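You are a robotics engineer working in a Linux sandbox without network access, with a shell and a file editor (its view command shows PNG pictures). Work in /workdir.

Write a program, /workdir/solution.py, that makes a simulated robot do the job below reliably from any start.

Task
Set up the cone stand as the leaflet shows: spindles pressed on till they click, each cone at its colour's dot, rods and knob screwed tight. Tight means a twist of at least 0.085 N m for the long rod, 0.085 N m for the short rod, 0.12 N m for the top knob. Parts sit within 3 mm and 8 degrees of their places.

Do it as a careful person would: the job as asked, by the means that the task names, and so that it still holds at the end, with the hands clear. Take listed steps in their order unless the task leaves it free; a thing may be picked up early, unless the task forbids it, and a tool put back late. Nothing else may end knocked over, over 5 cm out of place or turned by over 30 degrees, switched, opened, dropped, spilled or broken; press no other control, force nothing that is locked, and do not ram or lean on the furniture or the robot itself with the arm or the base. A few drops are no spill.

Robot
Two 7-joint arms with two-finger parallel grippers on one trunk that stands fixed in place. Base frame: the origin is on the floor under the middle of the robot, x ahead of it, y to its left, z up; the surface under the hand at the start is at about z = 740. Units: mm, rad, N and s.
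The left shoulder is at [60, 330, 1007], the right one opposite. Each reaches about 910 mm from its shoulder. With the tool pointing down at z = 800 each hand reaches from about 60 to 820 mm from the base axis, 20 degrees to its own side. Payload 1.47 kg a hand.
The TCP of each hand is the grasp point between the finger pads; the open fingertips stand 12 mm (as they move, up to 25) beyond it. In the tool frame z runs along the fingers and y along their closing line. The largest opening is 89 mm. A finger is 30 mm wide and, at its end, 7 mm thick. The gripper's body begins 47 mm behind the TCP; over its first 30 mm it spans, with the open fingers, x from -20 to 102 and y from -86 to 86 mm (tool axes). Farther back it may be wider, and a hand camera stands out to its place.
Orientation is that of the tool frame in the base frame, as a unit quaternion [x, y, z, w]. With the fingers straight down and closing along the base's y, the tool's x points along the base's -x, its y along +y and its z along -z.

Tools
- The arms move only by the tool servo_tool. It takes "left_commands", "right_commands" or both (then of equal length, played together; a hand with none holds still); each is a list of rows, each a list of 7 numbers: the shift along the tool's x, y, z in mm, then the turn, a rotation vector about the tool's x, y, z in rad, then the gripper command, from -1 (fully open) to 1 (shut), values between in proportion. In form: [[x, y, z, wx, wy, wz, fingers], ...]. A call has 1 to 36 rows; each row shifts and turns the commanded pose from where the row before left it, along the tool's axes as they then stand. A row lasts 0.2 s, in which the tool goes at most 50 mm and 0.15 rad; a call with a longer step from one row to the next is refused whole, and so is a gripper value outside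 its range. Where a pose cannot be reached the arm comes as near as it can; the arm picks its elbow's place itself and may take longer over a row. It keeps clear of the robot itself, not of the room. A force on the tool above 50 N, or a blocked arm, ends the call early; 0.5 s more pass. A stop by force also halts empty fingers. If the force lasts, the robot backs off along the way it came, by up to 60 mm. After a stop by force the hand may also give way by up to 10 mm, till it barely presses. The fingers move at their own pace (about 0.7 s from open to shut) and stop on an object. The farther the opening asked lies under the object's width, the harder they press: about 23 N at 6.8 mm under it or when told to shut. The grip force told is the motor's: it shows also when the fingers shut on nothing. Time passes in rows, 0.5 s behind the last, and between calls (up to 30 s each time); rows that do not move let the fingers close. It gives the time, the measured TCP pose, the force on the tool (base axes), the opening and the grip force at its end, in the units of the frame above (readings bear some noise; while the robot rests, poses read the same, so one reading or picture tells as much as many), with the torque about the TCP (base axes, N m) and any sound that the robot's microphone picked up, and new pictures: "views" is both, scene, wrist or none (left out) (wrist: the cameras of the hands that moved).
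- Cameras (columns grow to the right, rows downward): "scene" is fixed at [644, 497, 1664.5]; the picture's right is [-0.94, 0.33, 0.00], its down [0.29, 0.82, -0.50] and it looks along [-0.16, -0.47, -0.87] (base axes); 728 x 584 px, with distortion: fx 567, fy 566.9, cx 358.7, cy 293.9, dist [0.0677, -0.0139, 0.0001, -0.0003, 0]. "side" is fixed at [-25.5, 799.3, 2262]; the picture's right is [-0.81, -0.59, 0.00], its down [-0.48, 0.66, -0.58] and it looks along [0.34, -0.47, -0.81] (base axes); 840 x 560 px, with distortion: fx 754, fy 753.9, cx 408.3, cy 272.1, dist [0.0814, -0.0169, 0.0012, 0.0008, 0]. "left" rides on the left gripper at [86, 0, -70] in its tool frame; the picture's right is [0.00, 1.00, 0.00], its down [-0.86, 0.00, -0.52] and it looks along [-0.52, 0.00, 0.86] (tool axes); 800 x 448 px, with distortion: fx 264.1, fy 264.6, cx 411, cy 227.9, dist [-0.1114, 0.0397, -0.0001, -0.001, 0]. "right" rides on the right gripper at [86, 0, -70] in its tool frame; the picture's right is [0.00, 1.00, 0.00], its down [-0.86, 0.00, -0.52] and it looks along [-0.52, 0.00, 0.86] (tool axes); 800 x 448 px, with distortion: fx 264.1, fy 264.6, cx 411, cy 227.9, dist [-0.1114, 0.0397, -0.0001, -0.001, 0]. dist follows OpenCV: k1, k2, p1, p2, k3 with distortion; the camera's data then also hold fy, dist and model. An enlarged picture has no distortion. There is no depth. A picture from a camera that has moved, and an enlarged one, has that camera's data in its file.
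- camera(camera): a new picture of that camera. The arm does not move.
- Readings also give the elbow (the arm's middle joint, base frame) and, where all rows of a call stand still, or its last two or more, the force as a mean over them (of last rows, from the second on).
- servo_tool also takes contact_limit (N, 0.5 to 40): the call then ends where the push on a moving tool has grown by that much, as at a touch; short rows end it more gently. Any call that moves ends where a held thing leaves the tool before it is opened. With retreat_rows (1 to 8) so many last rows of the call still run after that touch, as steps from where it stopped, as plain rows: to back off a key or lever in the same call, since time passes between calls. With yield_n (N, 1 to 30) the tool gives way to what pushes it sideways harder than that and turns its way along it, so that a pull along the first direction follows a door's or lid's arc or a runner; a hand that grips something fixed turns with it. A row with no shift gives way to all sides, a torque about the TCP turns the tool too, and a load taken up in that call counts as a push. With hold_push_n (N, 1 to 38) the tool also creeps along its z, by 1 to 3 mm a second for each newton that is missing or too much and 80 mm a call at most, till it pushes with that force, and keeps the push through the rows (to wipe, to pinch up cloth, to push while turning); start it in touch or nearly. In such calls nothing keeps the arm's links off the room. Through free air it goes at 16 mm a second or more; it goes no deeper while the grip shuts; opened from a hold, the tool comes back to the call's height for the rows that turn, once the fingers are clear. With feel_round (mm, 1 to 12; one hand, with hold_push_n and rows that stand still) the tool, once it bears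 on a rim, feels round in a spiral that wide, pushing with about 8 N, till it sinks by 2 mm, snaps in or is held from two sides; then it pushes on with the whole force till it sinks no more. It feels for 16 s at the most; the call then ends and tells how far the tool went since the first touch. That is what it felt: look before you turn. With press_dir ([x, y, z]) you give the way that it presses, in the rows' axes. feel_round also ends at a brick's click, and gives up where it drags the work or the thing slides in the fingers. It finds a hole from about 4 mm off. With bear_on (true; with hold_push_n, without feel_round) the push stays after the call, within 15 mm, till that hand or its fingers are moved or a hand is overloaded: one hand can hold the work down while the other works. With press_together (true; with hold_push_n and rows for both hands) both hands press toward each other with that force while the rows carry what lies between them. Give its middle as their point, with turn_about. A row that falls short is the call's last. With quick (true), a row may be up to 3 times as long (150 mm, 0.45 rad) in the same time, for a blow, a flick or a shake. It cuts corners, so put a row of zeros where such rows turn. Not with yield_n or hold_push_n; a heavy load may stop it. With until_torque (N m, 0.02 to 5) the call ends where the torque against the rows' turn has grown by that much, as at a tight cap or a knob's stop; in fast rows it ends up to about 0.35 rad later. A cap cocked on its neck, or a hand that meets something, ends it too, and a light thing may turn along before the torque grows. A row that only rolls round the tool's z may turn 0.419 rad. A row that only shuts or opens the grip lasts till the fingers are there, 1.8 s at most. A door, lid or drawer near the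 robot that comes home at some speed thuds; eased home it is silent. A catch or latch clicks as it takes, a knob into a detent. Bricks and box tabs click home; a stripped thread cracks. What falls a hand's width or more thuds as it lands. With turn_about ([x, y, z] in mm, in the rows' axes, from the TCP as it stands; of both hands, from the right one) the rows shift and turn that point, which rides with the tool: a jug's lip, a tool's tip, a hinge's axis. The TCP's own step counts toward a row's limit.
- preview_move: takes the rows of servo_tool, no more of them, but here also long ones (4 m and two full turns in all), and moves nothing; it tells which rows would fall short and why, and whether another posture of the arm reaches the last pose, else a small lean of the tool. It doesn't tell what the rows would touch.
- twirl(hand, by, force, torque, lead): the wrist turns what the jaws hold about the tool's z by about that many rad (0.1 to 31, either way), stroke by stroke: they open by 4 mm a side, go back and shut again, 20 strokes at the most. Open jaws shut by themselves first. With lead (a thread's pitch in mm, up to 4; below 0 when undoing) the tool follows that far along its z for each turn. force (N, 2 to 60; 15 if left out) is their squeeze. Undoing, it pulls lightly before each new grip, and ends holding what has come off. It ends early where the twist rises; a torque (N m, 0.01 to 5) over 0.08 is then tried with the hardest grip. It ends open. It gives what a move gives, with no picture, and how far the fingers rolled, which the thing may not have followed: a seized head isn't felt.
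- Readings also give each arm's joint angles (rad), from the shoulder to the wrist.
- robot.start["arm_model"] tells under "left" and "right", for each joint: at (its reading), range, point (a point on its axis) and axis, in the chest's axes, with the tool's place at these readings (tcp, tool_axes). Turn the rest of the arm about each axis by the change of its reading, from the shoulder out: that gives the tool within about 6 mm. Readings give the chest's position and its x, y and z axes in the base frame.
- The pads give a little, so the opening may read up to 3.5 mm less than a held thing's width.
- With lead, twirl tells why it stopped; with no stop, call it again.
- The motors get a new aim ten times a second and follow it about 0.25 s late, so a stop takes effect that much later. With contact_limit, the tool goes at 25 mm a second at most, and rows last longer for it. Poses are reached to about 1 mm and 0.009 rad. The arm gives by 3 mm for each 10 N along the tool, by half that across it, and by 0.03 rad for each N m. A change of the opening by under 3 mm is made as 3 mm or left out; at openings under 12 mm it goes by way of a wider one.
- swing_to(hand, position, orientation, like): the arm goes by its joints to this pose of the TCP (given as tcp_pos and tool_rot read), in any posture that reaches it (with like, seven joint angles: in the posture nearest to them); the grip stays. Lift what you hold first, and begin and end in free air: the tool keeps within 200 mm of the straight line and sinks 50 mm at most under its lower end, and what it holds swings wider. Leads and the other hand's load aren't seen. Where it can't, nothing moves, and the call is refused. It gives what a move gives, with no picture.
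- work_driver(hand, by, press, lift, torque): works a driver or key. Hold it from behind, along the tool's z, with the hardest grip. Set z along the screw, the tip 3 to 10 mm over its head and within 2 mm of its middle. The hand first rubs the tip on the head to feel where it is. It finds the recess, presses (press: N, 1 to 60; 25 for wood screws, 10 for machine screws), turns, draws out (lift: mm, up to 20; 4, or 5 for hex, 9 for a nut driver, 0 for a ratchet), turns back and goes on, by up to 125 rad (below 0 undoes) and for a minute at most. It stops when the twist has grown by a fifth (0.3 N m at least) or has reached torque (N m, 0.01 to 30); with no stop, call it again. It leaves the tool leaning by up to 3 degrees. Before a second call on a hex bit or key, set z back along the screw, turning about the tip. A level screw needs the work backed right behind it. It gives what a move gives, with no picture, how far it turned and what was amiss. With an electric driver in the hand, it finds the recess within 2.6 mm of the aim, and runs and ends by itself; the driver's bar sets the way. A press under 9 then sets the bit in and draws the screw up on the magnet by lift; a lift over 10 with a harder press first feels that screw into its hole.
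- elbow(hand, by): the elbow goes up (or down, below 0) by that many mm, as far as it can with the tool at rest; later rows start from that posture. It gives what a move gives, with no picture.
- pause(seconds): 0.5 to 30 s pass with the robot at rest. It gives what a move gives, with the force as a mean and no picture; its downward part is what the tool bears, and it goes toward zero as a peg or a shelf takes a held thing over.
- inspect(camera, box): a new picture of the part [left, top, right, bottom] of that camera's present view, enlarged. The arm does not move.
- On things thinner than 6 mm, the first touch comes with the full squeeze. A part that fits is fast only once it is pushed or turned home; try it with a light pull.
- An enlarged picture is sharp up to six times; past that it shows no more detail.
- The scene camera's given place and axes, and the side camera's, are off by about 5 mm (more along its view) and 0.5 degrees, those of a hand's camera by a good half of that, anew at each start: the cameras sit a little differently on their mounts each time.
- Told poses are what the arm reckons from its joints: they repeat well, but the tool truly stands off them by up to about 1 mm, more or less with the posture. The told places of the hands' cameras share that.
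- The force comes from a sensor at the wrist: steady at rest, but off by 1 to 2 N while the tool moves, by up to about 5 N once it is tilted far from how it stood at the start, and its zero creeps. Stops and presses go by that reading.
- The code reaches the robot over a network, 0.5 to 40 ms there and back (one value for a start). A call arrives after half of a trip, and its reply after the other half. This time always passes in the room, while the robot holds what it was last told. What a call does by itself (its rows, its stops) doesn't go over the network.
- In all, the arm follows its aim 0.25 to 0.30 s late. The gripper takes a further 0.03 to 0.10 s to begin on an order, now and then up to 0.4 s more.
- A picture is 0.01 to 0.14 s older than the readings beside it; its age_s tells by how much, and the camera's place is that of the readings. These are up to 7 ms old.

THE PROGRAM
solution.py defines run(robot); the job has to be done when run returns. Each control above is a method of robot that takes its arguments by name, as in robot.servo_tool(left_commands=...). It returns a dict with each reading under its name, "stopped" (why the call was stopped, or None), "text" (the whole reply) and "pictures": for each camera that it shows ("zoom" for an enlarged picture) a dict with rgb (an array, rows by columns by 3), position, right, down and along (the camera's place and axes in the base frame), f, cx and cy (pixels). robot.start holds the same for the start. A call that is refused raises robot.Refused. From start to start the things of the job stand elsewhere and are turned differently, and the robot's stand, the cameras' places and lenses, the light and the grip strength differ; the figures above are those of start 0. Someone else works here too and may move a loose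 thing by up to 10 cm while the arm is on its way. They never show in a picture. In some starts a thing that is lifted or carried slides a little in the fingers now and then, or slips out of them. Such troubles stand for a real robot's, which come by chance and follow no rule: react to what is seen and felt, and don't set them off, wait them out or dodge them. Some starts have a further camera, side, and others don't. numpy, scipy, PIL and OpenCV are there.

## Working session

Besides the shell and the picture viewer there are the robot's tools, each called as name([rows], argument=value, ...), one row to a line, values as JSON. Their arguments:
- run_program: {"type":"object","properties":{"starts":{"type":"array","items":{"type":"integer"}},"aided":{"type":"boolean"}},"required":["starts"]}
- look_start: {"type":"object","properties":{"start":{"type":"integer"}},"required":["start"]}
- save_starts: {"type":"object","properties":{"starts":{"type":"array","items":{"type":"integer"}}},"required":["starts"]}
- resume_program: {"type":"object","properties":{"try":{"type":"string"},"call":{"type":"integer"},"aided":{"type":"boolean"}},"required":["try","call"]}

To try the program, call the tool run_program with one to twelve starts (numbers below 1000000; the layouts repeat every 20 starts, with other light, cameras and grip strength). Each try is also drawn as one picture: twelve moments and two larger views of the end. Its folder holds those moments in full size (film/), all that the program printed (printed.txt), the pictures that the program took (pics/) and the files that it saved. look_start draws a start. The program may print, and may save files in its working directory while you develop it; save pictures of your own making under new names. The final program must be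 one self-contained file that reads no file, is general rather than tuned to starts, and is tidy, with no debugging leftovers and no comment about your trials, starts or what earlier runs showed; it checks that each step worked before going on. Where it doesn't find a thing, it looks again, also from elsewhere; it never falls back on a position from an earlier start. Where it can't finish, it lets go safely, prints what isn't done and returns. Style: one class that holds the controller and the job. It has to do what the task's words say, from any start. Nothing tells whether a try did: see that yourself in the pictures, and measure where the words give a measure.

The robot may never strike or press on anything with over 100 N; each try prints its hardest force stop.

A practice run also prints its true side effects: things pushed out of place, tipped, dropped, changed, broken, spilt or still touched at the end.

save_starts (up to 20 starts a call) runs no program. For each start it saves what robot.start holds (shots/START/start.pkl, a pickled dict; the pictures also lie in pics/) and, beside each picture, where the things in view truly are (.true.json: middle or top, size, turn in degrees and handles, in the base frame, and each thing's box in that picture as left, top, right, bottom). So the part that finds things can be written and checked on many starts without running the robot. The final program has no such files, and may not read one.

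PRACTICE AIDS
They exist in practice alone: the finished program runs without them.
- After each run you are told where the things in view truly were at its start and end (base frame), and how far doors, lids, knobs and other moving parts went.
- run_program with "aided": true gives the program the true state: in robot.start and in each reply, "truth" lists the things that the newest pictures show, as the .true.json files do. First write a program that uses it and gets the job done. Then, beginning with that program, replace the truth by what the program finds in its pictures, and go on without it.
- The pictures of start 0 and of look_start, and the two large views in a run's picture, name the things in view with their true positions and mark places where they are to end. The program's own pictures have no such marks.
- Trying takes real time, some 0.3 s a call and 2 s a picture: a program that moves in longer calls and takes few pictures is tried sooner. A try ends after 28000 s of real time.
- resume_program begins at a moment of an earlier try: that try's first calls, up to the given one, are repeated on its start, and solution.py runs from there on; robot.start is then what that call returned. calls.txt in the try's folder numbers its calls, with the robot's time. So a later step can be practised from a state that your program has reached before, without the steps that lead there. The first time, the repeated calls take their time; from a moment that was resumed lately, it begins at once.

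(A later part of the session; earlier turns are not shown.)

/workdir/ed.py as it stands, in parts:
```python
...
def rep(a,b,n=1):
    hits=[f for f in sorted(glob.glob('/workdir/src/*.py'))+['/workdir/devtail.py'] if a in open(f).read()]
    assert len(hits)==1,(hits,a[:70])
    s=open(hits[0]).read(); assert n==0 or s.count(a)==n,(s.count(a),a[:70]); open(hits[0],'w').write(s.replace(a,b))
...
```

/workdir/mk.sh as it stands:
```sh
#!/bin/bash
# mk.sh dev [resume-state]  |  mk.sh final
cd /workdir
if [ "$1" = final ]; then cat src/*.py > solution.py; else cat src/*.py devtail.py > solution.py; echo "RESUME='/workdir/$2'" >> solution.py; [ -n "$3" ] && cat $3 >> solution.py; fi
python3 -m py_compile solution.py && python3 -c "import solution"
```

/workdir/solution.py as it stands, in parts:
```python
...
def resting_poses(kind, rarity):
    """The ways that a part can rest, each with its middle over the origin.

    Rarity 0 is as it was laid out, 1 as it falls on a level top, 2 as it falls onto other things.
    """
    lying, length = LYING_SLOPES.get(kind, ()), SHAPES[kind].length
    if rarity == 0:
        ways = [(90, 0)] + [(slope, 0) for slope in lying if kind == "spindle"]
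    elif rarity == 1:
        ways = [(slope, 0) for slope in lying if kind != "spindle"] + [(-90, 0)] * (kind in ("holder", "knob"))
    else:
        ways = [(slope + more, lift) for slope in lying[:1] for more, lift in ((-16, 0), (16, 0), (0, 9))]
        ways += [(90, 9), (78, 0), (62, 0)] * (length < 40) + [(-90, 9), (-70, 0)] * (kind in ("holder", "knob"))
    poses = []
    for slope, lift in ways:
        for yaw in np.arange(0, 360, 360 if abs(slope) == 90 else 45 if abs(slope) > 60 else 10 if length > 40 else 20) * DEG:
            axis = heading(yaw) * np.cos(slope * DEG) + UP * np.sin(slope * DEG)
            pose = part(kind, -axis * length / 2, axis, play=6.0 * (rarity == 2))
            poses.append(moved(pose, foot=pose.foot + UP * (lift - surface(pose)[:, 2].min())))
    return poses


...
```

```bash
cd /workdir && sed -n 1,300p src/d_job.py
```

```text
    def look_at(self, hand, thing, margin=10):
        return self.look(hand, (surface(thing)[:, None] + margin * CORNERS).reshape(-1, 3), 0)

    def go_to_see(self, hand, target, eye, yaw=np.pi):
        """Takes a hand's camera to an eye point, or higher where something is in the way."""
        self.park(OTHER[hand])
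        cloud = self.obstacles(hand)
        poses = [vantage(hand, target, eye + UP * lift, yaw) for lift in range(0, 160, 20)]
        clear = (pose for pose in poses if clearance(*pose, self.opening(hand), self.holds[hand], cloud) > 20)
        self.travel(hand, *next(clear, poses[-1]))

    def wide_view(self, hand):
        """The part of the camera's picture that the fingers leave free."""
        rows, columns = self.lens[hand]["rgb"].shape[:2]
        left = float(np.clip(self.lens[hand]["cx"] - 0.306 * columns, 0, 0.388 * columns))
        picture = self.call("inspect", camera=hand, box=[left, 0.0, left + 0.612 * columns, 0.612 * rows])["pictures"]["zoom"]
        return self.view_of(hand, picture, self.opening(hand), self.fix[hand])

    def find_plate(self, hand):
        """Looks for the plate from above where it was, then from further places."""
        plate = self.world.plate
        for dx, dy in ((0, 0), (-90, 130), (-90, -130), (60, 0)):
            target = plate.foot + [dx, dy, 0]
            self.go_to_see(hand, target, target + [-20, 40 * SIDES[hand], 375])
            view = self.wide_view(hand)
            found = search_plate(view, plate, 260, np.arange(-45, 45, 5) * DEG)
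            if found.score > 0.7:
                self.world.plate = refine([view], found, slack=(3, 3, 0.01), lean=0.001)
                return
        raise Mishap("the plate isn't in sight")

    def calibrate(self, hand):
        """Finds how a hand's camera sits on its mount from views of the plate. Gives those views."""
        side = SIDES[hand]
        for _ in range(3):
            centre, views = self.world.plate.foot, []
            for dx, dy, yaw in ((-170, 0, 20), (-20, 20, 50), (-30, -140, 90), (70, 0, 180), (-80, 40, 180), (-30, 150, 270)):
                self.go_to_see(hand, centre, centre + [dx, dy * side, 240], yaw * side * DEG)
                views.append(self.look(hand, centre + 100 * CORNERS, 0))
            fix, plate, misfit = mounting_error(views, self.world.plate)
            if misfit < 0.7:
                views = [self.view_of(hand, view.picture, self.opening(hand), fix) for view in views]
                whites = [colour_at(view, on_plate(plate, grid(60, 15))) for view in views]
                self.white[hand] = np.median([white for white in whites if white is not None], axis=0)
                self.fix[hand], self.world.plate = fix, plate
                return [moved(view, white=self.white[hand]) for view in views]
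            self.find_plate(hand)
        raise Mishap(f"the {hand} camera can't be calibrated")

    def dot_colours(self, views):
        """The colour of the dot at each of the plate's corners."""
        places = on_plate(self.world.plate, CORNERS * DOT_OFFSET)
        seen = [[colour_name(200 * shade(view, rgb)) for view in views for rgb in [colour_at(view, place + circle(4, 8)[0])]
                 if rgb is not None] for place in places]
        return max(permutations(COLOURS), key=lambda order: sum(names.count(name) for names, name in zip(seen, order)))

    def survey(self, lost=None, resting=None):
        """Looks over the whole table and notes the trays, the leaflet and every loose part.

        `lost` is a kind of part that may have fallen, and `resting` one part that is known already.
        """
        world, views = self.world, []
        for hand, side in SIDES.items():
            stations = [(170, 70, 130, 130), (170, 70, 340, 340), (40, 40, 360, 360), (40, 40, 150, 150),
                        (-90, -70, 130, 130), (-90, -70, 340, 340), (-220, -170, 360, 360), (-220, -170, 150, 150)]
            for dx, eye_dx, dy, eye_dy in stations + [(0, -60, 0, 50), (0, 60, 0, 50)] * bool(lost):
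                self.go_to_see(hand, world.plate.foot + [dx, dy * side, -10], world.plate.foot + [eye_dx, eye_dy * side, 320])
                views.append(self.wide_view(hand))
        world.trays, world.walls = find_trays_and_leaflet(views, world.plate)
        wanted = {kind: sum(step.kind == kind for step in self.steps) for kind in SURE}
        world.loose = find_parts(views, world, [resting] if resting else [], wanted, lost)

    def seated(self, step, seat):
        """A step's part as it should sit, with the fitted parts that may hide it."""
        cover = [thing for thing in parts_on(self.world.plate)
                 if thing.kind != "pad" and 20 < np.linalg.norm((thing.foot - seat)[:2]) < 80]
        return part(step.kind, seat, colour=step.colour, cover=cover)

    def find_on_seat(self, step):
        """A step's part if it is on its seat or part of the way down onto it, else None."""
        thing, entry, views = self.seated(step, self.seat_of(step)), entry_of(step.kind), []
        hand = "left" if thing.foot[1] > 0 else "right"
        for dy in (-45, 45):
            self.go_to_see(hand, middle(thing), point_on(thing, SHAPES[step.kind].length + 190) + [-50, dy, 0])
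            views.append(self.look(hand, stacked(surface(thing), (0, entry)), 25))
        seen = settle(views, best_fit(views, [thing], stacked(grid(4, 1), np.arange(0, entry + 2, 2)), 1.0), 1.5)
        return seen if seen.score > SURE[step.kind] - 0.1 and seen.colour == step.colour else None

    # ------------------------------------------------------------ planning

    def seat_of(self, step):
        return on_plate(self.world.plate, step.foot)

    def plan_seating(self, hand, hold, step):
        """The cost of the best way to hold a part over its seat, and the tool's spin about the upright for that."""
        cloud, seat, entry = self.obstacles(hand), self.seat_of(step), entry_of(step.kind)
        spins = SPINS
        if hold.spoke.any():
            has, wants = upright_pose(hold, seat, 0)[1] @ hold.spoke, turn(UP * self.world.plate.yaw) @ step.spoke
            spins = np.arctan2(wants[1], wants[0]) - np.arctan2(has[1], has[0]) + np.arange(3) * 2 * np.pi / 3

        def cost(spin):
            pose = upright_pose(hold, seat, spin)
            sighting = sighting_pose(*pose, entry)
            effort = max(strain(hand, *pose), strain(hand, pose[0] + UP * (entry + 14), pose[1]), strain(hand, *sighting))
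            if effort == np.inf:
                return effort
            return (effort + squeeze(clearance(*pose, GRIPS[step.kind].room, None, cloud))
                    + squeeze(clearance(*sighting, GRIPS[step.kind].width, hold, cloud) - 4))

        return min((cost(spin), spin) for spin in spins)

    def plan_pick(self, hand, thing, lean):
        """The cost of the best grasp of a loose part, and a function that gives that grasp from the part's pose."""
        cloud = self.obstacles(hand, thing)
        floor = float(floor_at(self.world, point_on(thing, np.array([0, 10.0]))).min())
        best = (np.inf, None)
        for cost, style in sorted(grasp_styles(thing, floor, lean), key=lambda option: option[0]):
            grip = style(thing)
            if grip is not None and cost < best[0]:
                cost += max(strain(hand, grip.position, grip.axes), strain(hand, hover_over(thing, grip), grip.axes))
                cost += 20 * (hand_surface(grip.position, grip.axes, grip.width)[:, 2].min() < floor - 0.5)
                cost += sum(6 for other in self.world.blocked if np.linalg.norm(other.position - grip.position) < 5
                            and abs(other.axes[:, 1] @ grip.axes[:, 1]) > 0.85)
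                if cost < best[0]:
                    cost += squeeze(min(clearance(grip.position, grip.axes, gap, None, cloud) for gap in (grip.room, grip.width)))
                    best = min(best, (cost, style), key=lambda option: option[0])
        return best

    def plan_fetch(self, step):
        """Which hand takes which part, and how. A part that doesn't stand goes by way of the other hand."""
        things = [thing for thing in self.world.loose if (thing.kind, thing.colour) == (step.kind, step.colour)]
        things = [thing for thing in things if np.linalg.norm((thing.foot - self.seat_of(step))[:2]) < 10] or things
        if not things:
            self.world.mistaken.clear()
            raise Mishap(f"no {step.name} is in sight")
        sample_part, plans, picks = part(step.kind, np.zeros(3)), [], {}
        for hand, lean in product(SIDES, np.arange(0, -31, -10) * DEG):
            grip = top_grasp(sample_part, 0, lean)
            may_fit = lean == 0 or step.kind in AT_CORNERS
            seating = self.plan_seating(hand, hold_of(sample_part, grip.position, grip.axes), step)[0] if may_fit else np.inf
            for number, thing in enumerate(things):
                stands = thing.axis[2] > STANDING
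                picker, key = (hand, (hand, number, lean)) if stands else (OTHER[hand], (hand, number))
                if key not in picks:
                    picks[key] = self.plan_pick(picker, thing, lean)
                doubt = 30 * max(0, SURE[step.kind] - thing.score)
                in_the_way = within(moved(self.world.plate, half=PLATE_HALF), middle(thing))
                cost = picks[key][0] + min(seating, 40) - 7 * lean + doubt + (not stands) - 15 * in_the_way
                plans.append(Record(cost=cost, hand=hand, picker=picker, thing=thing, style=picks[key][1], lean=lean, direct=seating < 40))
        plan = min(plans, key=lambda plan: plan.cost)
        if plan.cost == np.inf:
            raise Mishap(f"the {step.name} is out of reach")
        return plan

    def plan_handover(self, giver, lean):
        """The giver's pose that offers its part, top end first, and a function that gives the other hand's grasp."""
        taker, hold = OTHER[giver], self.holds[giver]
        cloud, tips = self.obstacles(giver), hold.covered + 3
        cloud = cloud[:-len(hand_surface(*self.pose(taker), 0))]
        options = []
        for height, rise in product((930, 1000, 1070), (45 * DEG, 20 * DEG, 0)):
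            axis = np.array([0, SIDES[taker] * np.cos(rise), np.sin(rise)])
            thing = part(hold.kind, [430, 0, height] - axis * 10, axis)
            styles = [partial(top_grasp, spin=spin, lean=lean, tips=tips) for spin in SPINS[::3]]
            takes = [(strain(taker, grip.position, grip.axes), grip, style) for style in styles for grip in [style(thing)]]
            takes = [(effort + squeeze(clearance(grip.position, grip.axes, grip.room, None, cloud) - 16), grip, style)
                     for effort, grip, style in takes if effort < np.inf]
            for spin in SPINS[::3]:
                axes = frame_about(axis) @ turn(UP * spin) @ frame_about(hold.axis).T
                position = thing.foot - axes @ hold.foot
                effort = strain(giver, position, axes) + 4 * (axes[2, 2] + 1) + 4 * (1 - axis[2]) + (height - 930) / 200
                if effort == np.inf or axes[2, 2] > 0.1 or axes[1, 2] * SIDES[giver] > -0.2:
                    continue
                effort += squeeze(clearance(position, axes, hold.width, hold, cloud) - 16)
                body = hand_surface(position, axes, hold.width + 16)
                options += [(effort + more + 3 * abs(axes[:, 1] @ grip.axes[:, 1])
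                             + squeeze(clearance(grip.position, grip.axes, grip.room, None, body)),
                             (position, axes), style) for more, grip, style in takes]
        if not options:
            raise Mishap(f"the {hold.kind} can't be passed on")
        return min(options, key=lambda option: option[0])[1:]

    # ------------------------------------------------------------ taking and putting down

    def close_on(self, hand, thing, grip, away):
        """Goes in along a direction to a grasp, shuts the fingers and checks that they hold the part."""
        gap = (self.pose(hand)[0] - grip.position) @ away
        self.move_exactly(hand, grip.position + away * gap, grip.axes)
        if self.shift(hand, -away * gap, step=5, contact_limit=5)["stopped"]:
            if (self.pose(hand)[0] - grip.position) @ away > 3:
                self.shift(hand, away * gap)
                self.world.blocked.append(grip)
                raise Mishap(f"the fingers met something beside the {thing.kind}")
        pose = self.pose(hand)
        self.set_jaws(hand, grip.width - 4.5 if thing.kind == "pad" else 0)
        if not -3.5 < self.opening(hand) - grip.width < 3:
            self.set_jaws(hand, grip.room)
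            self.shift(hand, away * gap)
            raise Mishap(f"the fingers missed the {thing.kind}")
        self.holds[hand] = moved(hold_of(thing, *pose), width=self.opening(hand), covered=grip.covered)

    def sight_part(self, hand, thing, play, hinge=None):
        """A part's pose from close by; from a second place too where its height isn't sure."""
        views = [self.look_at(hand, thing)]
        if play:
            position, axes = self.pose(hand)
            cloud = self.obstacles(hand)
            places = [position + axes @ [0, y, -25] for y in (60, -60)]
            self.move(hand, max(places, key=lambda place: min(spare_reach(hand, place, axes),
                                                              clearance(place, axes, self.opening(hand), None, cloud))))
            views.append(self.look_at(hand, thing))
            self.move(hand, position)
        return settle(views, thing, play, hinge)

    def pick(self, hand, thing, style):
        """Looks closely at a loose part and shuts the fingers on it."""
        world, grip = self.world, style(thing)
        self.park(OTHER[hand])
        self.set_jaws(hand, grip.room)
        self.travel(hand, hover_over(thing, grip), grip.axes)
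        seen = self.sight_part(hand, thing, height_play(world, thing))
        if seen.score < SURE[thing.kind] - 0.1:
            seen = max(seen, self.sight_part(hand, moved(thing, play=6.0), 6.0), key=lambda fit: fit.score)
        if seen.score < SURE[thing.kind] - 0.2 or seen.colour != thing.colour:
            world.mistaken.append(thing)
            raise Mishap(f"the {thing.kind} isn't where it was")
        world.loose = [seen if other is thing else other for other in world.loose]
        if abs(seen.axis[2]) < 0.995:
            cost, style = self.plan_pick(hand, seen, style.keywords.get("lean", 0) * (seen.axis[2] > STANDING))
            if cost == np.inf:
                raise Mishap(f"the {thing.kind} can't be gripped where it lies")
            grip = style(seen)
            self.set_jaws(hand, grip.room)
            self.travel(hand, hover_over(seen, grip), grip.axes)
        self.close_on(hand, seen, style(seen), seen.axis if seen.axis[2] > STANDING else UP)
        world.loose = [other for other in world.loose if other is not seen]
        if "rod" in seen.kind and seen.axis[2] > STANDING and floor_at(world, seen.foot) < world.plate.foot[2]:
            world.pegs.append(part("stud", seen.foot))

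    def hand_over(self, giver, lean):
        taker = OTHER[giver]
        pose, style = self.plan_handover(giver, lean)
        self.travel(giver, *pose)
        thing = self.in_hand(giver)
        grip = style(thing)
        self.set_jaws(taker, grip.room)
        self.travel(taker, grip.position + thing.axis * (SHAPES[thing.kind].length - GRIPS[thing.kind].tips + 35), grip.axes)
        thing, hinge = moved(thing, shown=(thing.covered, np.inf)), self.pose(giver)[1][:, 1]
        seen = self.sight_part(taker, thing, 2.0, hinge)
        if seen.score < 0.5:
            seen = max(seen, self.sight_part(taker, thing, 8.0, hinge), key=lambda fit: fit.score)
        self.close_on(taker, seen, style(seen), seen.axis)
        self.let_go(giver, self.opening(giver) + 16)
        self.shift(giver, -70 * self.pose(giver)[1][:, 2])

    def put_down(self, hand):
        """Stands a held part on a free spot of the table or a tray, near the plate; lays it there if it's held by its foot."""
        world, hold = self.world, self.holds[hand]
        cloud = self.obstacles(hand)
        known = cv2.convexHull(np.float32(np.vstack([on_plate(world.plate, CORNERS * PLATE_HALF)]
                                                    + [rim_of(tray, 0, 9)[0] for tray in world.trays])[:, :2]))
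        stands = hold.axis[2] < -0.8
        options = []
        for spot in world.plate.foot + grid(360, 20):
            spot[2] = floor_at(world, spot)
            nearest = np.linalg.norm((cloud - spot)[cloud[:, 2] < spot[2] + 120, :2], axis=1).min()
            if cv2.pointPolygonTest(known, tuple(map(float, spot[:2])), True) < 10 or nearest < (
                    RING_RADIUS if hold.kind == "ring" else 20 if stands else SHAPES[hold.kind].length) + 12:
                continue
            for spin in SPINS[::4]:
                axes = upright_pose(hold, spot, spin)[1] if stands else tool_down(spin)
                position = upright_pose(hold, spot, spin)[0] if stands else spot - UP * min((surface(hold) @ axes[2]).min(), -26)
                cost = strain(hand, position + 30 * UP, axes) + np.linalg.norm(spot - [450, 0, spot[2]]) / 60 - min(nearest, 60) / 15
                options.append((cost, position, axes))
        options = sorted(options, key=lambda option: option[0])[:60]
        if not options:
            raise Mishap(f"there's no room to put the {hold.kind} down")
        _, position, axes = min(options, key=lambda o: o[0] + squeeze(clearance(o[1], o[2], hold.width + 16, None, cloud)))
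        self.park(OTHER[hand])
        self.travel(hand, position + 30 * UP, axes)
        self.shift(hand, -55 * UP, step=3, contact_limit=4)
        world.loose.append(moved(self.in_hand(hand), score=1.0))
        self.let_go(hand, hold.width + 16)
        self.shift(hand, UP * 60, step=15)

    def fetch(self, step):
        """Gets a part into a hand that can fit it, by way of the table if need be. Gives that hand."""
        for _ in range(4):
            plan = self.plan_fetch(step)
            hand = plan.picker
            self.pick(hand, plan.thing, plan.style)
            self.shift(hand, UP * max(30, entry_of(step.kind) + 12), step=10)
            if hand != plan.hand and can_pass(step.kind, self.holds[hand].covered):
                self.hand_over(hand, plan.lean)
                hand = plan.hand
            if hand == plan.hand and plan.direct:
                return hand
            self.put_down(hand)
```

```bash
cd /workdir && sed -n 300,520p src/d_job.py; cat devtail.py; cat lg; cat end.py; cat ed.py
```

```text
            self.put_down(hand)
        raise Mishap(f"no hand can bring the {step.name} to its place")

    # ------------------------------------------------------------ fitting

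    def sight_seat(self, hand, step):
        """Brings the held part near its seat. Gives the seat as this hand sees it, and the tool's spin."""
        fit = FITS[step.kind]
        for _ in range(3):
            self.park(OTHER[hand])
            cost, spin = self.plan_seating(hand, self.holds[hand], step)
            if cost == np.inf:
                break
            seat = self.seat_of(step)
            self.travel(hand, *sighting_pose(*upright_pose(self.holds[hand], seat, spin), entry_of(step.kind)))
            if has_slid(self.look_at(hand, self.in_hand(hand)), self.holds[hand]):
                raise Mishap(f"the {step.kind} slid in the fingers")
            mate = part(fit.mate, seat + UP * (fit.mate_seat - fit.seat))
            mate.cover = [self.in_hand(hand)] + [thing for thing in parts_on(self.world.plate) if thing.kind != mate.kind
                                                 and np.linalg.norm((thing.foot - seat)[:2]) < 80]
            view = self.look_at(hand, mate, 12)
            seen = settle([view], best_fit([view], [mate], grid(6, 0.8), 0.8), 0)
            if seen.score > (0.35 if np.linalg.norm(seen.foot - mate.foot) < 2 else 0.45):
                error = (seen.foot - mate.foot) * [1, 1, 0]
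                self.world.plate = moved(self.world.plate, foot=self.world.plate.foot + error / 2)
                return seat + error, spin
            self.find_plate(OTHER[hand])
        raise Mishap(f"the place for the {step.name} isn't found")

    def rise_over(self, hand, seat):
        return self.in_hand(hand).foot[2] - seat[2]

    def press_home(self, hand):
        """Presses a spindle on till it clicks; feels round for the stud if it doesn't."""
        down = (-self.pose(hand)[1][2]).tolist()
        for options in ({"hold_push_n": 20}, {"hold_push_n": 24, "feel_round": 4}, {"hold_push_n": 32}, {"hold_push_n": 32}):
            if not self.clicked:
                self.servo(hand, self.still(hand, 6), press_dir=down, **options)
        return self.clicked

    def twist(self, hand):
        return -float(self.pose(hand)[1][:, 2] @ self.now[hand + "_ft_torque"])

    def tighten(self, hand, twist):
        """Turns on in small steps till the held part takes a twist or turns freely again. Gives the greatest twist."""
        twists = [0.0]
        while self.roll(hand) < 2.95 and max(twists) < twist and (len(twists) < 5 or max(twists[-2:]) > 0.035):
            self.servo(hand, [[0, 0, 0, 0, 0, 0.05, 1.0]] + self.still(hand, 1))
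            first = self.twist(hand)
            if first >= twist:
                self.call("pause", seconds=0.5)
            twists.append((first + self.twist(hand)) / 2)
        return max(twists)

    def screw_tight(self, hand, seat, twist):
        """Turns the held part stroke by stroke till it takes a twist; leaves the fingers open."""
        width, stalls = self.holds[hand].width, 0
        self.holds[hand] = None
        for _ in range(18):
            rows = [[0, 0, 0, 0, 0, 0.4, 1.0]] * max(1, int((2.6 - self.roll(hand)) / 0.4))
            reached = self.tighten(hand, twist) if self.servo(hand, rows, hold_push_n=3, until_torque=0.06)["stopped"] else 0
            height = self.pose(hand)[0][2] + 0.3
            self.set_jaws(hand, width + 10)
            if reached >= twist and reached - self.twist(hand) >= twist - 0.02:
                return True
            stalls += reached > 0.06
            self.servo(hand, [[0, 0, 0, 0, 0, -0.4, self.jaws[hand]]] * int((self.roll(hand) + (2.9 if stalls < 3 else 1)) / 0.4))
            axes = self.pose(hand)[1]
            self.move_exactly(hand, np.r_[seat[:2], height], swing(axes[:, 2], -UP) @ axes)
            if stalls == 3:
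                return self.twirl_tight(hand, twist)
            self.set_jaws(hand, 0)
            if abs(self.opening(hand) - width) > 3:
                break
        return False

    def twirl_tight(self, hand, twist):
        """Finishes with the hardest grip where the fingers' usual one slips."""
        reply = self.call("twirl", hand=hand, by=3.0, force=40, torque=twist + 0.01, lead=1.0)
        self.aim[hand] = self.pose(hand)
        self.jaws[hand] = 1 - 2 * self.opening(hand) / FULL_OPENING
        return "tight" in reply["text"]

    def lower(self, hand, seat, enough):
        """Lowers the held part till it bears on something. Gives whether it got within some height of its seat."""
        for _ in range(2):
            self.shift(hand, -UP * (self.rise_over(hand, seat) + 3), step=3, contact_limit=4)
            if self.rise_over(hand, seat) <= enough:
                return True
        return False

    def slip_on(self, hand, step):
        """Gets the held part onto what it goes on, feeling round where it meets a rim. Gives the seat."""
        entry = entry_of(step.kind)
        enough = entry + 2 if step.kind == "spindle" else entry - 2 if FITS[step.kind].twist else 3.0
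        for _ in range(3):
            seat, spin = self.sight_seat(hand, step)
            position, axes = upright_pose(self.holds[hand], seat, spin)
            self.move_exactly(hand, position + UP * (entry + 14), axes)
            if self.lower(hand, seat, enough):
                return seat
            self.servo(hand, self.still(hand, 3), hold_push_n=8, feel_round=4, press_dir=(-axes[2]).tolist())
            if self.rise_over(hand, seat) <= enough or self.lower(hand, seat, enough):
                return seat
            self.move(hand, position + UP * (entry + 20), axes, step=10)
        raise Mishap(f"the {step.name} won't go on")

    def withdraw(self, hand, kind):
        self.let_go(hand, GRIPS[kind].room)
        self.shift(hand, UP * (SHAPES[kind].length - GRIPS[kind].tips + 30), step=12)

    def fasten(self, hand, step, seat):
        """Presses or screws the held part home and lets go."""
        twist = FITS[step.kind].twist
        fast = self.screw_tight(hand, seat, twist) if twist else self.press_home(hand)
        self.withdraw(hand, step.kind)
        if not fast:
            raise Mishap(f"the {step.name} isn't fast")

    def leave_seated(self, hand, step, seat):
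        """Lets go of a part that only rests on its seat and looks at it. A cone has play, so it is set again if off centre."""
        hold, axes = self.holds[hand], self.aim[hand][1]
        for tries_left in (2, 1, 0):
            if step.kind == "cone":
                self.shift(hand, UP * 3)
                self.move_exactly(hand, seat + UP * 3 - axes @ hold.foot, axes)
                self.lower(hand, seat, 3.0)
            self.withdraw(hand, step.kind)
            thing = self.seated(step, seat)
            seen = settle([self.look_at(hand, thing)], thing, 0)
            off = np.linalg.norm((seen.foot - seat)[:2])
            if seen.score < SURE[step.kind] - 0.25 or off > 6:
                break
            if step.kind != "cone" or off < (1.6 if tries_left else 2.6):
                return
            if tries_left:
                self.close_on(hand, seen, Record(**{**vars(top_grasp(seen, 0, 0)), "position": seen.foot - axes @ hold.foot, "axes": axes}), UP)
                hold = self.holds[hand]
        raise Mishap(f"the {step.name} doesn't sit right")

    def fit(self, step, resting):
        """Fits one part. `resting` is that part if it already rests on or over its seat."""
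        seat, fastened = self.seat_of(step), step.kind == "spindle" or FITS[step.kind].twist
        self.clicked = False
        if resting and fastened and angle(resting.axis, UP) < 7 * DEG:
            plan = self.plan_fetch(step)
            self.pick(plan.hand, plan.thing, plan.style)
            self.fasten(plan.hand, step, self.in_hand(plan.hand).foot)
        elif not resting or fastened or np.linalg.norm(resting.foot - seat) > 2.8 or angle(resting.axis, UP) > 5 * DEG:
            hand = self.fetch(step)
            (self.fasten if fastened else self.leave_seated)(hand, step, self.slip_on(hand, step))
        self.world.loose = [thing for thing in self.world.loose if thing is not resting]
        self.world.plate.parts += (step,)

    def empty_hands(self):
        for hand in SIDES:
            if self.holds[hand]:
                self.put_down(hand)

    def recover(self, step):
        """Empties the hands and takes a fresh look at everything. Gives the step's part if it is on its seat."""
        self.empty_hands()
        self.world.loose.append(self.seated(step, self.seat_of(step)))
        self.find_plate("right")
        resting = self.find_on_seat(step)
        self.survey(step.kind, resting)
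        return resting

    # ------------------------------------------------------------ the job

    def list_steps(self, colours):
        """The parts in the leaflet's order, each at its place on the plate; the farthest corners come first."""
        corners = sorted(zip(CORNERS, colours), key=lambda corner: -on_plate(self.world.plate, corner[0]) @ [1, -0.3, 0])
        front = unit(sum(corner for corner, colour in corners if colour in ("yellow", "red")))
        return [part(kind, corner * STUD_OFFSET + UP * fit.seat, name=f"{kind} for the {colour} corner" if colour else kind,
                     colour=colour if kind == "cone" else None, spoke=turn(UP * RING_DRAG) @ front * (kind == "ring"))
                for kind, fit in FITS.items() for corner, colour in (corners if kind in AT_CORNERS else [(np.zeros(3), None)])]

    def get_ready(self):
        self.find_plate("left")
        self.steps = self.list_steps(self.dot_colours(self.calibrate("left") + self.calibrate("right")))
        self.survey()

    def work(self):
        """Goes through the steps; after a mishap it looks afresh and tries the step again."""
        mishaps = 0
        while self.steps != [] and mishaps < 7:
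            try:
                if self.steps is None:
                    self.get_ready()
                else:
                    self.fit(self.steps[0], self.recover(self.steps[0]) if mishaps else None)
                    self.steps.pop(0)
                mishaps = 0
            except (Mishap, self.robot.Refused, ValueError) as mishap:
                print(f"Trouble: {mishap}.")
                mishaps += 1

    def run(self):
        self.work()
        for action in (self.empty_hands, partial(self.park, "left"), partial(self.park, "right")):
            try:
                action()
            except (Mishap, self.robot.Refused) as mishap:
                print(f"Trouble: {mishap}.")
        if self.steps == []:
            print("The cone stand is set up.")
        else:
            print("Not done:", ", ".join(step.name for step in self.steps) if self.steps else "the whole job")


def run(robot):
    ConeStand(robot).run()


import pickle,time,zlib,traceback,sys,os
np.set_printoptions(precision=1,suppress=True,linewidth=200)
_settle=settle; _slid=has_slid; LIMIT=999; DROP=None; AGAIN=False
class Stop(Exception): pass
class Dev(ConeStand):
    def __init__(s,robot):
        s.n=0; s.f=open('log.txt','w'); s.views=0; os.makedirs('v',exist_ok=True); os.makedirs('st',exist_ok=True); s.truth=None; s.t0=time.time(); s.count=0; s.again=False
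        s.rng=np.random.default_rng(zlib.crc32(str(robot.start['left_joint angles']).encode())); s.dropped=set(); s.drop_in=None
        if robot.start['clock']>0:
            s.robot=robot; s.__dict__.update(pickle.load(open(RESUME,'rb'))); s.now=dict(robot.start); s.clicked=False; s.again=s.again or AGAIN
            for k in ('pegs','blocked'): vars(s.world).setdefault(k,[])
            for t in s.world.loose+list(s.world.plate.parts)+s.steps+[s.world.plate]+s.world.mistaken: vars(t).setdefault('shown',WHOLE); vars(t).setdefault('play',0.)
        else: super().__init__(robot)
        global settle,has_slid
        def logged(views,thing,play,hinge=None):
            r=_settle(views,thing,play,hinge)
            if len(views)<3 and hasattr(views[0],'id'):
                s.log('  settle',thing.kind,[v.id for v in views],'play',play,'d',r.foot-thing.foot,'axis',np.round(r.axis,2).tolist(),'score %.2f'%r.score,r.colour or '')
                pickle.dump(([v.id for v in views],thing,r,play),open(f'v/fit{views[-1].id:03d}.pkl','wb'))
            return r
        settle=logged
    def log(s,*a): print(*a,file=s.f,flush=True)
    def call(s,tool,**k):
        try: r=super().call(tool,**k)
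        except s.robot.Refused as e: s.log('REFUSED',tool,str(e)[:200]); raise
        s.n+=1
        if 'truth' in r and tool in('inspect','camera'): s.truth=r['truth']
        for h in [h for h in SIDES if h+'_commands' in k or k.get('hand')==h]:
            ex=[l[:200 if tool=='twirl' else 48] for l in r['text'].split('\n') if l and not l.startswith(('left_','right_','clock','chest')) and 'joints allow' not in l]
            opt=[f'{a[:4]}={b}' for a,b in k.items() if a in('contact_limit','hold_push_n','feel_round','until_torque')]
            s.log(s.n,tool[:5],h[0],r[h+'_tcp_pos'],'F',r[h+'_ft_force'],'Tz',r[h+'_ft_torque'][2],'o',r[h+'_opening'],'j',np.round(r[h+'_joint angles'],1).tolist() if tool=='swing_to' else r[h+'_joint angles'][6],'t',round(r['clock']),*opt,*ex)
        return r
    def view_of(s,hand,picture,opening,fix):
        v=super().view_of(hand,picture,opening,fix); s.views+=1; v.id=s.views
        pic=dict(picture); pic['rgb']=cv2.imencode('.png',picture['rgb'])[1]
        pickle.dump((hand,pic,opening,fix,s.white[hand],s.holds[hand],s.truth,s.n),open(f'v/{v.id:03d}.pkl','wb'))
        hold=s.holds[hand]
        if hold and s.truth:
            th=carried(hold,v.position,v.axes); T=[e for e in s.truth if hold.kind in e['name'].split()[-1] and np.linalg.norm(middle(th)-e['centre'])<40]
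            for e in T: s.log('  HOLD',v.id,hold.kind,'true-believed (tool)',v.axes.T@(e['centre']-middle(th)),'tilt',e['tilt'],round(angle(th.axis,UP)/DEG))
        return v
    def snapshot(s,again):
        pickle.dump({**{k:getattr(s,k) for k in 'lens fix white jaws aim holds world steps n views'.split()},'again':again},open(f'st/{s.n}.pkl','wb'))
    def fit(s,step,resting):
        if s.again: s.again=False; raise Mishap('resumed')
        if step.name!=getattr(s,'last',None): s.count+=1; s.last=step.name
        if s.count>LIMIT: raise Stop
        s.snapshot(False); s.log('=====',s.n,step.name,'real %.0f'%(time.time()-s.t0),'RESTING %s'%(resting.foot-s.seat_of(step)) if resting else '')
        try: super().fit(step,resting)
        except ValueError: s.log('!!!!! MISHAP',traceback.format_exc()); raise
    def sight_seat(s,hand,step):
        if DROP and DROP(s,step) and step.name not in s.dropped: s.dropped.add(step.name); s.drop_in=int(s.rng.integers(0,3))
        try: return super().sight_seat(hand,step)
        finally: s.drop_in=None
    def swing_arm(s,hand,stop):
        if s.drop_in is not None and s.holds[hand]:
            s.drop_in-=1
            if s.drop_in<0:
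                s.drop_in=None; p,A=s.pose(hand); d=A.T@(stop[0]-p); n=int(np.linalg.norm(d)/25)+1; k=int(s.rng.integers(0,n)); j=s.jaws[hand]; o=1-2*(s.opening(hand)+7)/FULL_OPENING
                s.log('  FORCED DROP',s.holds[hand].kind); s.call('servo_tool',views='none',**{hand+'_commands':[[*map(float,d/n),0,0,0,j if i<k else o] for i in range(n)]}); s.aim[hand]=s.pose(hand)
                s.servo(hand,s.still(hand,1))
        super().swing_arm(hand,stop)
    def plan_fetch(s,step):
        p=super().plan_fetch(step); s.log('  plan',p.picker,p.hand,p.thing.foot,np.round(p.thing.axis,2).tolist(),'cost %.1f'%p.cost,{k:round(float(v),2) for k,v in p.style.keywords.items()},'lean',round(p.lean/DEG),p.direct); return p
    def survey(s,*a):
        s.log('===== survey',s.n); super().survey(*a); s.log('  plate',s.world.plate.foot,'%.3f'%s.world.plate.yaw,'trays',len(s.world.trays),'walls',len(s.world.walls))
        for t in s.world.loose: s.log('   ',t.kind,t.colour or '',t.foot,np.round(t.axis,2).tolist(),'%.2f'%t.score,t.play or '')
    def recover(s,step):
        s.snapshot(True); s.log('===== recover',s.n)
        try: return super().recover(step)
        except ValueError: s.log('!!!!! MISHAP',traceback.format_exc()); raise
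    def put_down(s,h): s.log('  put_down'); super().put_down(h)
    def lower(s,h,seat,e): r=super().lower(h,seat,e); s.log('  rise %.1f'%s.rise_over(h,seat), 'xy',(s.in_hand(h).foot-seat)[:2]); return r
_init=Mishap.__init__
def run(robot):
    d=Dev(robot)
    Mishap.__init__=lambda e,*a:(d.log('!!!!! MISHAP',d.n,*a),_init(e,*a))[1]
    try: d.run()
    except Stop: pass
    except Exception: print(traceback.format_exc()[-700:])
    print('calls',d.n,'views',d.views,'real %.0f'%(time.time()-d.t0))
#!/bin/bash
# lg run [from] [to] : log lines between call numbers, compact
awk -v a=${2:-0} -v b=${3:-99999} '$1~/^[0-9]+$/{n=$1} n>=a&&n<=b' /workdir/runs/$1/log.txt | sed -E 's/stopped in row/STOP/; s/, /,/g' | cut -c1-${W:-170}
"""end.py runs... : true end state from the logged views (aided runs)"""
import sys,glob,pickle,numpy as np
for run in sys.argv[1:]:
    T={}
    for f in sorted(glob.glob(f'/workdir/runs/{run}/v/[0-9]*.pkl'))[-9:]:
        for e in pickle.load(open(f,'rb'))[6] or []: T[e['name'] if 'thread' in e['name'] or 'base' in e['name'] else None]=e
    b=T.get('cone stand base')
    if not b: continue
    yaw=np.radians((b['yaw']+45)%90-45) if 'yaw' in b else print(b); c,s=np.cos(yaw),np.sin(yaw); out=[]
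    for n,e in T.items():
        if n and 'thread' in n:
            d=np.array(e['centre'])-b['centre']; l=np.array([c*d[0]+s*d[1],-s*d[0]+c*d[1]])
            out.append(f"{n.split()[0] if 'ring' not in n else 'ring'} {np.linalg.norm(abs(l)-(0 if 'ring' in n else 49.2)):.1f}/{d[2]:.0f}/{e['tilt']}"+(f" yaw {(e['yaw']-b['yaw']+60)%120-60:.0f}" if 'ring' in n else ''))
    print(run,*out,sep='  ')
import glob
def rep(a,b,n=1):
    hits=[f for f in sorted(glob.glob('/workdir/src/*.py'))+['/workdir/devtail.py'] if a in open(f).read()]
    assert len(hits)==1,(hits,a[:70])
    s=open(hits[0]).read(); assert n==0 or s.count(a)==n,(s.count(a),a[:70]); open(hits[0],'w').write(s.replace(a,b))
def func(name,new):
    """replace a whole def (top level or method)"""
    import re
    for f in sorted(glob.glob('/workdir/src/*.py')):
        s=open(f).read(); m=re.search(r'^( *)def '+name+r'\(',s,re.M)
        if m:
            ind=len(m.group(1)); rest=s[m.end():]; e=re.search(r'\n+(?= {0,%d}[^ \n])'%ind,rest)
            end=m.end()+(e.start() if e else len(rest.rstrip('\n')))
            open(f,'w').write(s[:m.start()]+new.strip('\n')+s[end:]); return
    raise KeyError(name)
```

```bash
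cd /workdir && python3 - <<'E'
from ed import *
rep("""        ways += [(90, 9), (78, 0), (62, 0)] * (length < 40) + [(-90, 9), (-70, 0)] * (kind in ("holder", "knob"))""",
"""        ways += [(90, 9), (78, 0), (62, 0)] if length < 40 else []
        ways += [(-90, 9), (-70, 0)] if kind in ("holder", "knob") else []""")
E
./mk.sh dev; python3 -c "
import solution as s
for k in s.SURE:
    print(k,[len(s.resting_poses(k,r)) for r in range(3)])
"
python3 end.py 022_start8 022_start11 022_start13 022_start15
ls runs | tail -12
for r in 8 9 10 11 12 13 14 15; do echo "--- $r"; grep -E "MISHAP|REFUSED" runs/022_start$r/log.txt | cut -c1-150; done
```

```text
cone [1, 36, 108]
ring [1, 0, 17]
pad [1, 0, 17]
holder [1, 19, 80]
short rod [1, 36, 108]
knob [1, 37, 80]
long rod [1, 36, 108]
spindle [37, 0, 108]
022_start8  yellow 2.0/58/0  red 1.1/58/0  green 1.2/58/0  blue 0.7/58/0  ring 0.0/168/0 yaw 6
022_start11  yellow 0.3/58/0  red 0.8/58/0  green 1.2/58/0  blue 2.2/58/0  ring 1.0/168/0 yaw 7
022_start13  yellow 1.1/58/0  red 1.3/58/0  green 0.3/58/0  blue 1.1/58/0  ring 0.0/168/0 yaw 6
022_start15  yellow 0.8/58/0  red 1.8/58/0  green 0.6/58/0  blue 0.6/58/0  ring 0.0/168/0 yaw 7
019_start6
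019_start7
020_start7
021_start2
022_start10
022_start11
022_start12
022_start13
022_start14
022_start15
022_start8
022_start9
--- 8
!!!!! MISHAP 116 the right camera can't be calibrated
!!!!! MISHAP 232 the right camera can't be calibrated
!!!!! MISHAP 348 the right camera can't be calibrated
--- 9
!!!!! MISHAP 530 the holder isn't where it was
--- 10
!!!!! MISHAP 207 the spindle slipped out of the fingers
--- 11
REFUSED swing_to it found no way there; nothing moved
--- 12
!!!!! MISHAP 518 the fingers missed the holder
--- 13
--- 14
!!!!! MISHAP 761 the cone slipped out of the fingers
--- 15
```

```bash
cd /workdir && grep -n -i "force" runs/022_start11/log.txt | cut -c1-200 | head; grep -n -E "STOP|stopped" runs/022_start11/log.txt | grep -v -E "cont=|unti=" | cut -c1-220; cat runs/022_start11/printed.txt
```

```text
111:151 servo l [555.1, -85.4, 816.5] F [-0.1, 0.8, 0.2] Tz 0.01 o 8.0 j 0.014 t 189 cont=4 stopped in row 8 (left hand): the force on the t
116:155 servo l [560.0, -89.1, 790.5] F [-0.5, 1.9, 1.1] Tz 0.0 o 7.6 j 0.024 t 211 hold=32 heard: snap stops so far: 1, the hardest at 50 N stopped in row 6 (left hand): the force on the t
169:216 servo l [554.6, 13.2, 818.4] F [0.2, 1.1, 0.5] Tz 0.0 o 7.6 j 0.045 t 281 cont=4 stops so far: 1, the hardest at 50 N stopped in row 8 (left hand): the force on the t
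219:270 servo r [457.5, -85.0, 818.4] F [-0.8, -0.2, 0.0] Tz -0.01 o 7.6 j 0.021 t 348 cont=4 stops so far: 1, the hardest at 50 N stopped in row 8 (right hand): the force on the 
268:324 servo l [448.8, 10.5, 810.4] F [0.2, 0.6, -0.2] Tz -0.04 o 7.6 j 1.609 t 419 cont=4 stops so far: 1, the hardest at 50 N stopped in row 9 (left hand): the force on the t
302:357 servo r [556.2, -85.0, 788.0] F [-0.8, 0.2, -0.1] Tz 0.01 o 51.9 j -0.063 t 467 cont=4 stops so far: 1, the hardest at 50 N stopped in row 24 (right hand): the force on the
303:358 servo r [556.2, -84.9, 787.9] F [-0.6, 0.3, 0.3] Tz 0.01 o 51.9 j -0.063 t 468 cont=4 stops so far: 1, the hardest at 50 N stopped in row 3 (right hand): the force on the 
331:384 servo r [554.8, 12.3, 777.1] F [-0.8, -0.1, 0.2] Tz -0.01 o 51.9 j -0.082 t 521 cont=4 stops so far: 1, the hardest at 50 N stopped in row 26 (right hand): the force on the
364:416 servo l [456.3, -84.4, 777.6] F [0.2, 0.8, 0.1] Tz 0.01 o 51.9 j -0.049 t 561 cont=4 stops so far: 1, the hardest at 50 N stopped in row 25 (left hand): the force on the 
394:444 servo l [458.1, 12.0, 789.7] F [-0.1, 0.7, -0.3] Tz 0.0 o 51.9 j -0.038 t 596 cont=4 stops so far: 1, the hardest at 50 N stopped in row 22 (left hand): the force on the 
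116:155 servo l [560.0, -89.1, 790.5] F [-0.5, 1.9, 1.1] Tz 0.0 o 7.6 j 0.024 t 211 hold=32 heard: snap stops so far: 1, the hardest at 50 N stopped in row 6 (left hand): the force on the t
172:218 servo l [556.8, 13.0, 809.0] F [-1.4, 1.7, 1.6] Tz 0.0 o 7.6 j 0.044 t 288 hold=24 feel=4 the left tool went since the first touch: [-1.0, heard: snap stops so far: 1, the hardest at 50 N stopped in row 6 (left h
397:446 servo l [455.7, 13.7, 777.7] F [0.6, 1.3, 0.7] Tz -0.01 o 51.9 j -0.037 t 602 hold=8 feel=4 the left tool went since the first touch: [-2.3, stops so far: 1, the hardest at 50 N stopped in row 3 (left hand): it s
510:551 servo l [455.0, 14.8, 806.6] F [0.0, 0.8, 0.1] Tz -0.01 o 29.5 j -0.017 t 748 hold=8 feel=4 the left tool went since the first touch: [-1.9, stops so far: 1, the hardest at 50 N stopped in row 3 (left hand): it s
The cone stand is set up.
calls 971 views 123 real 938
```

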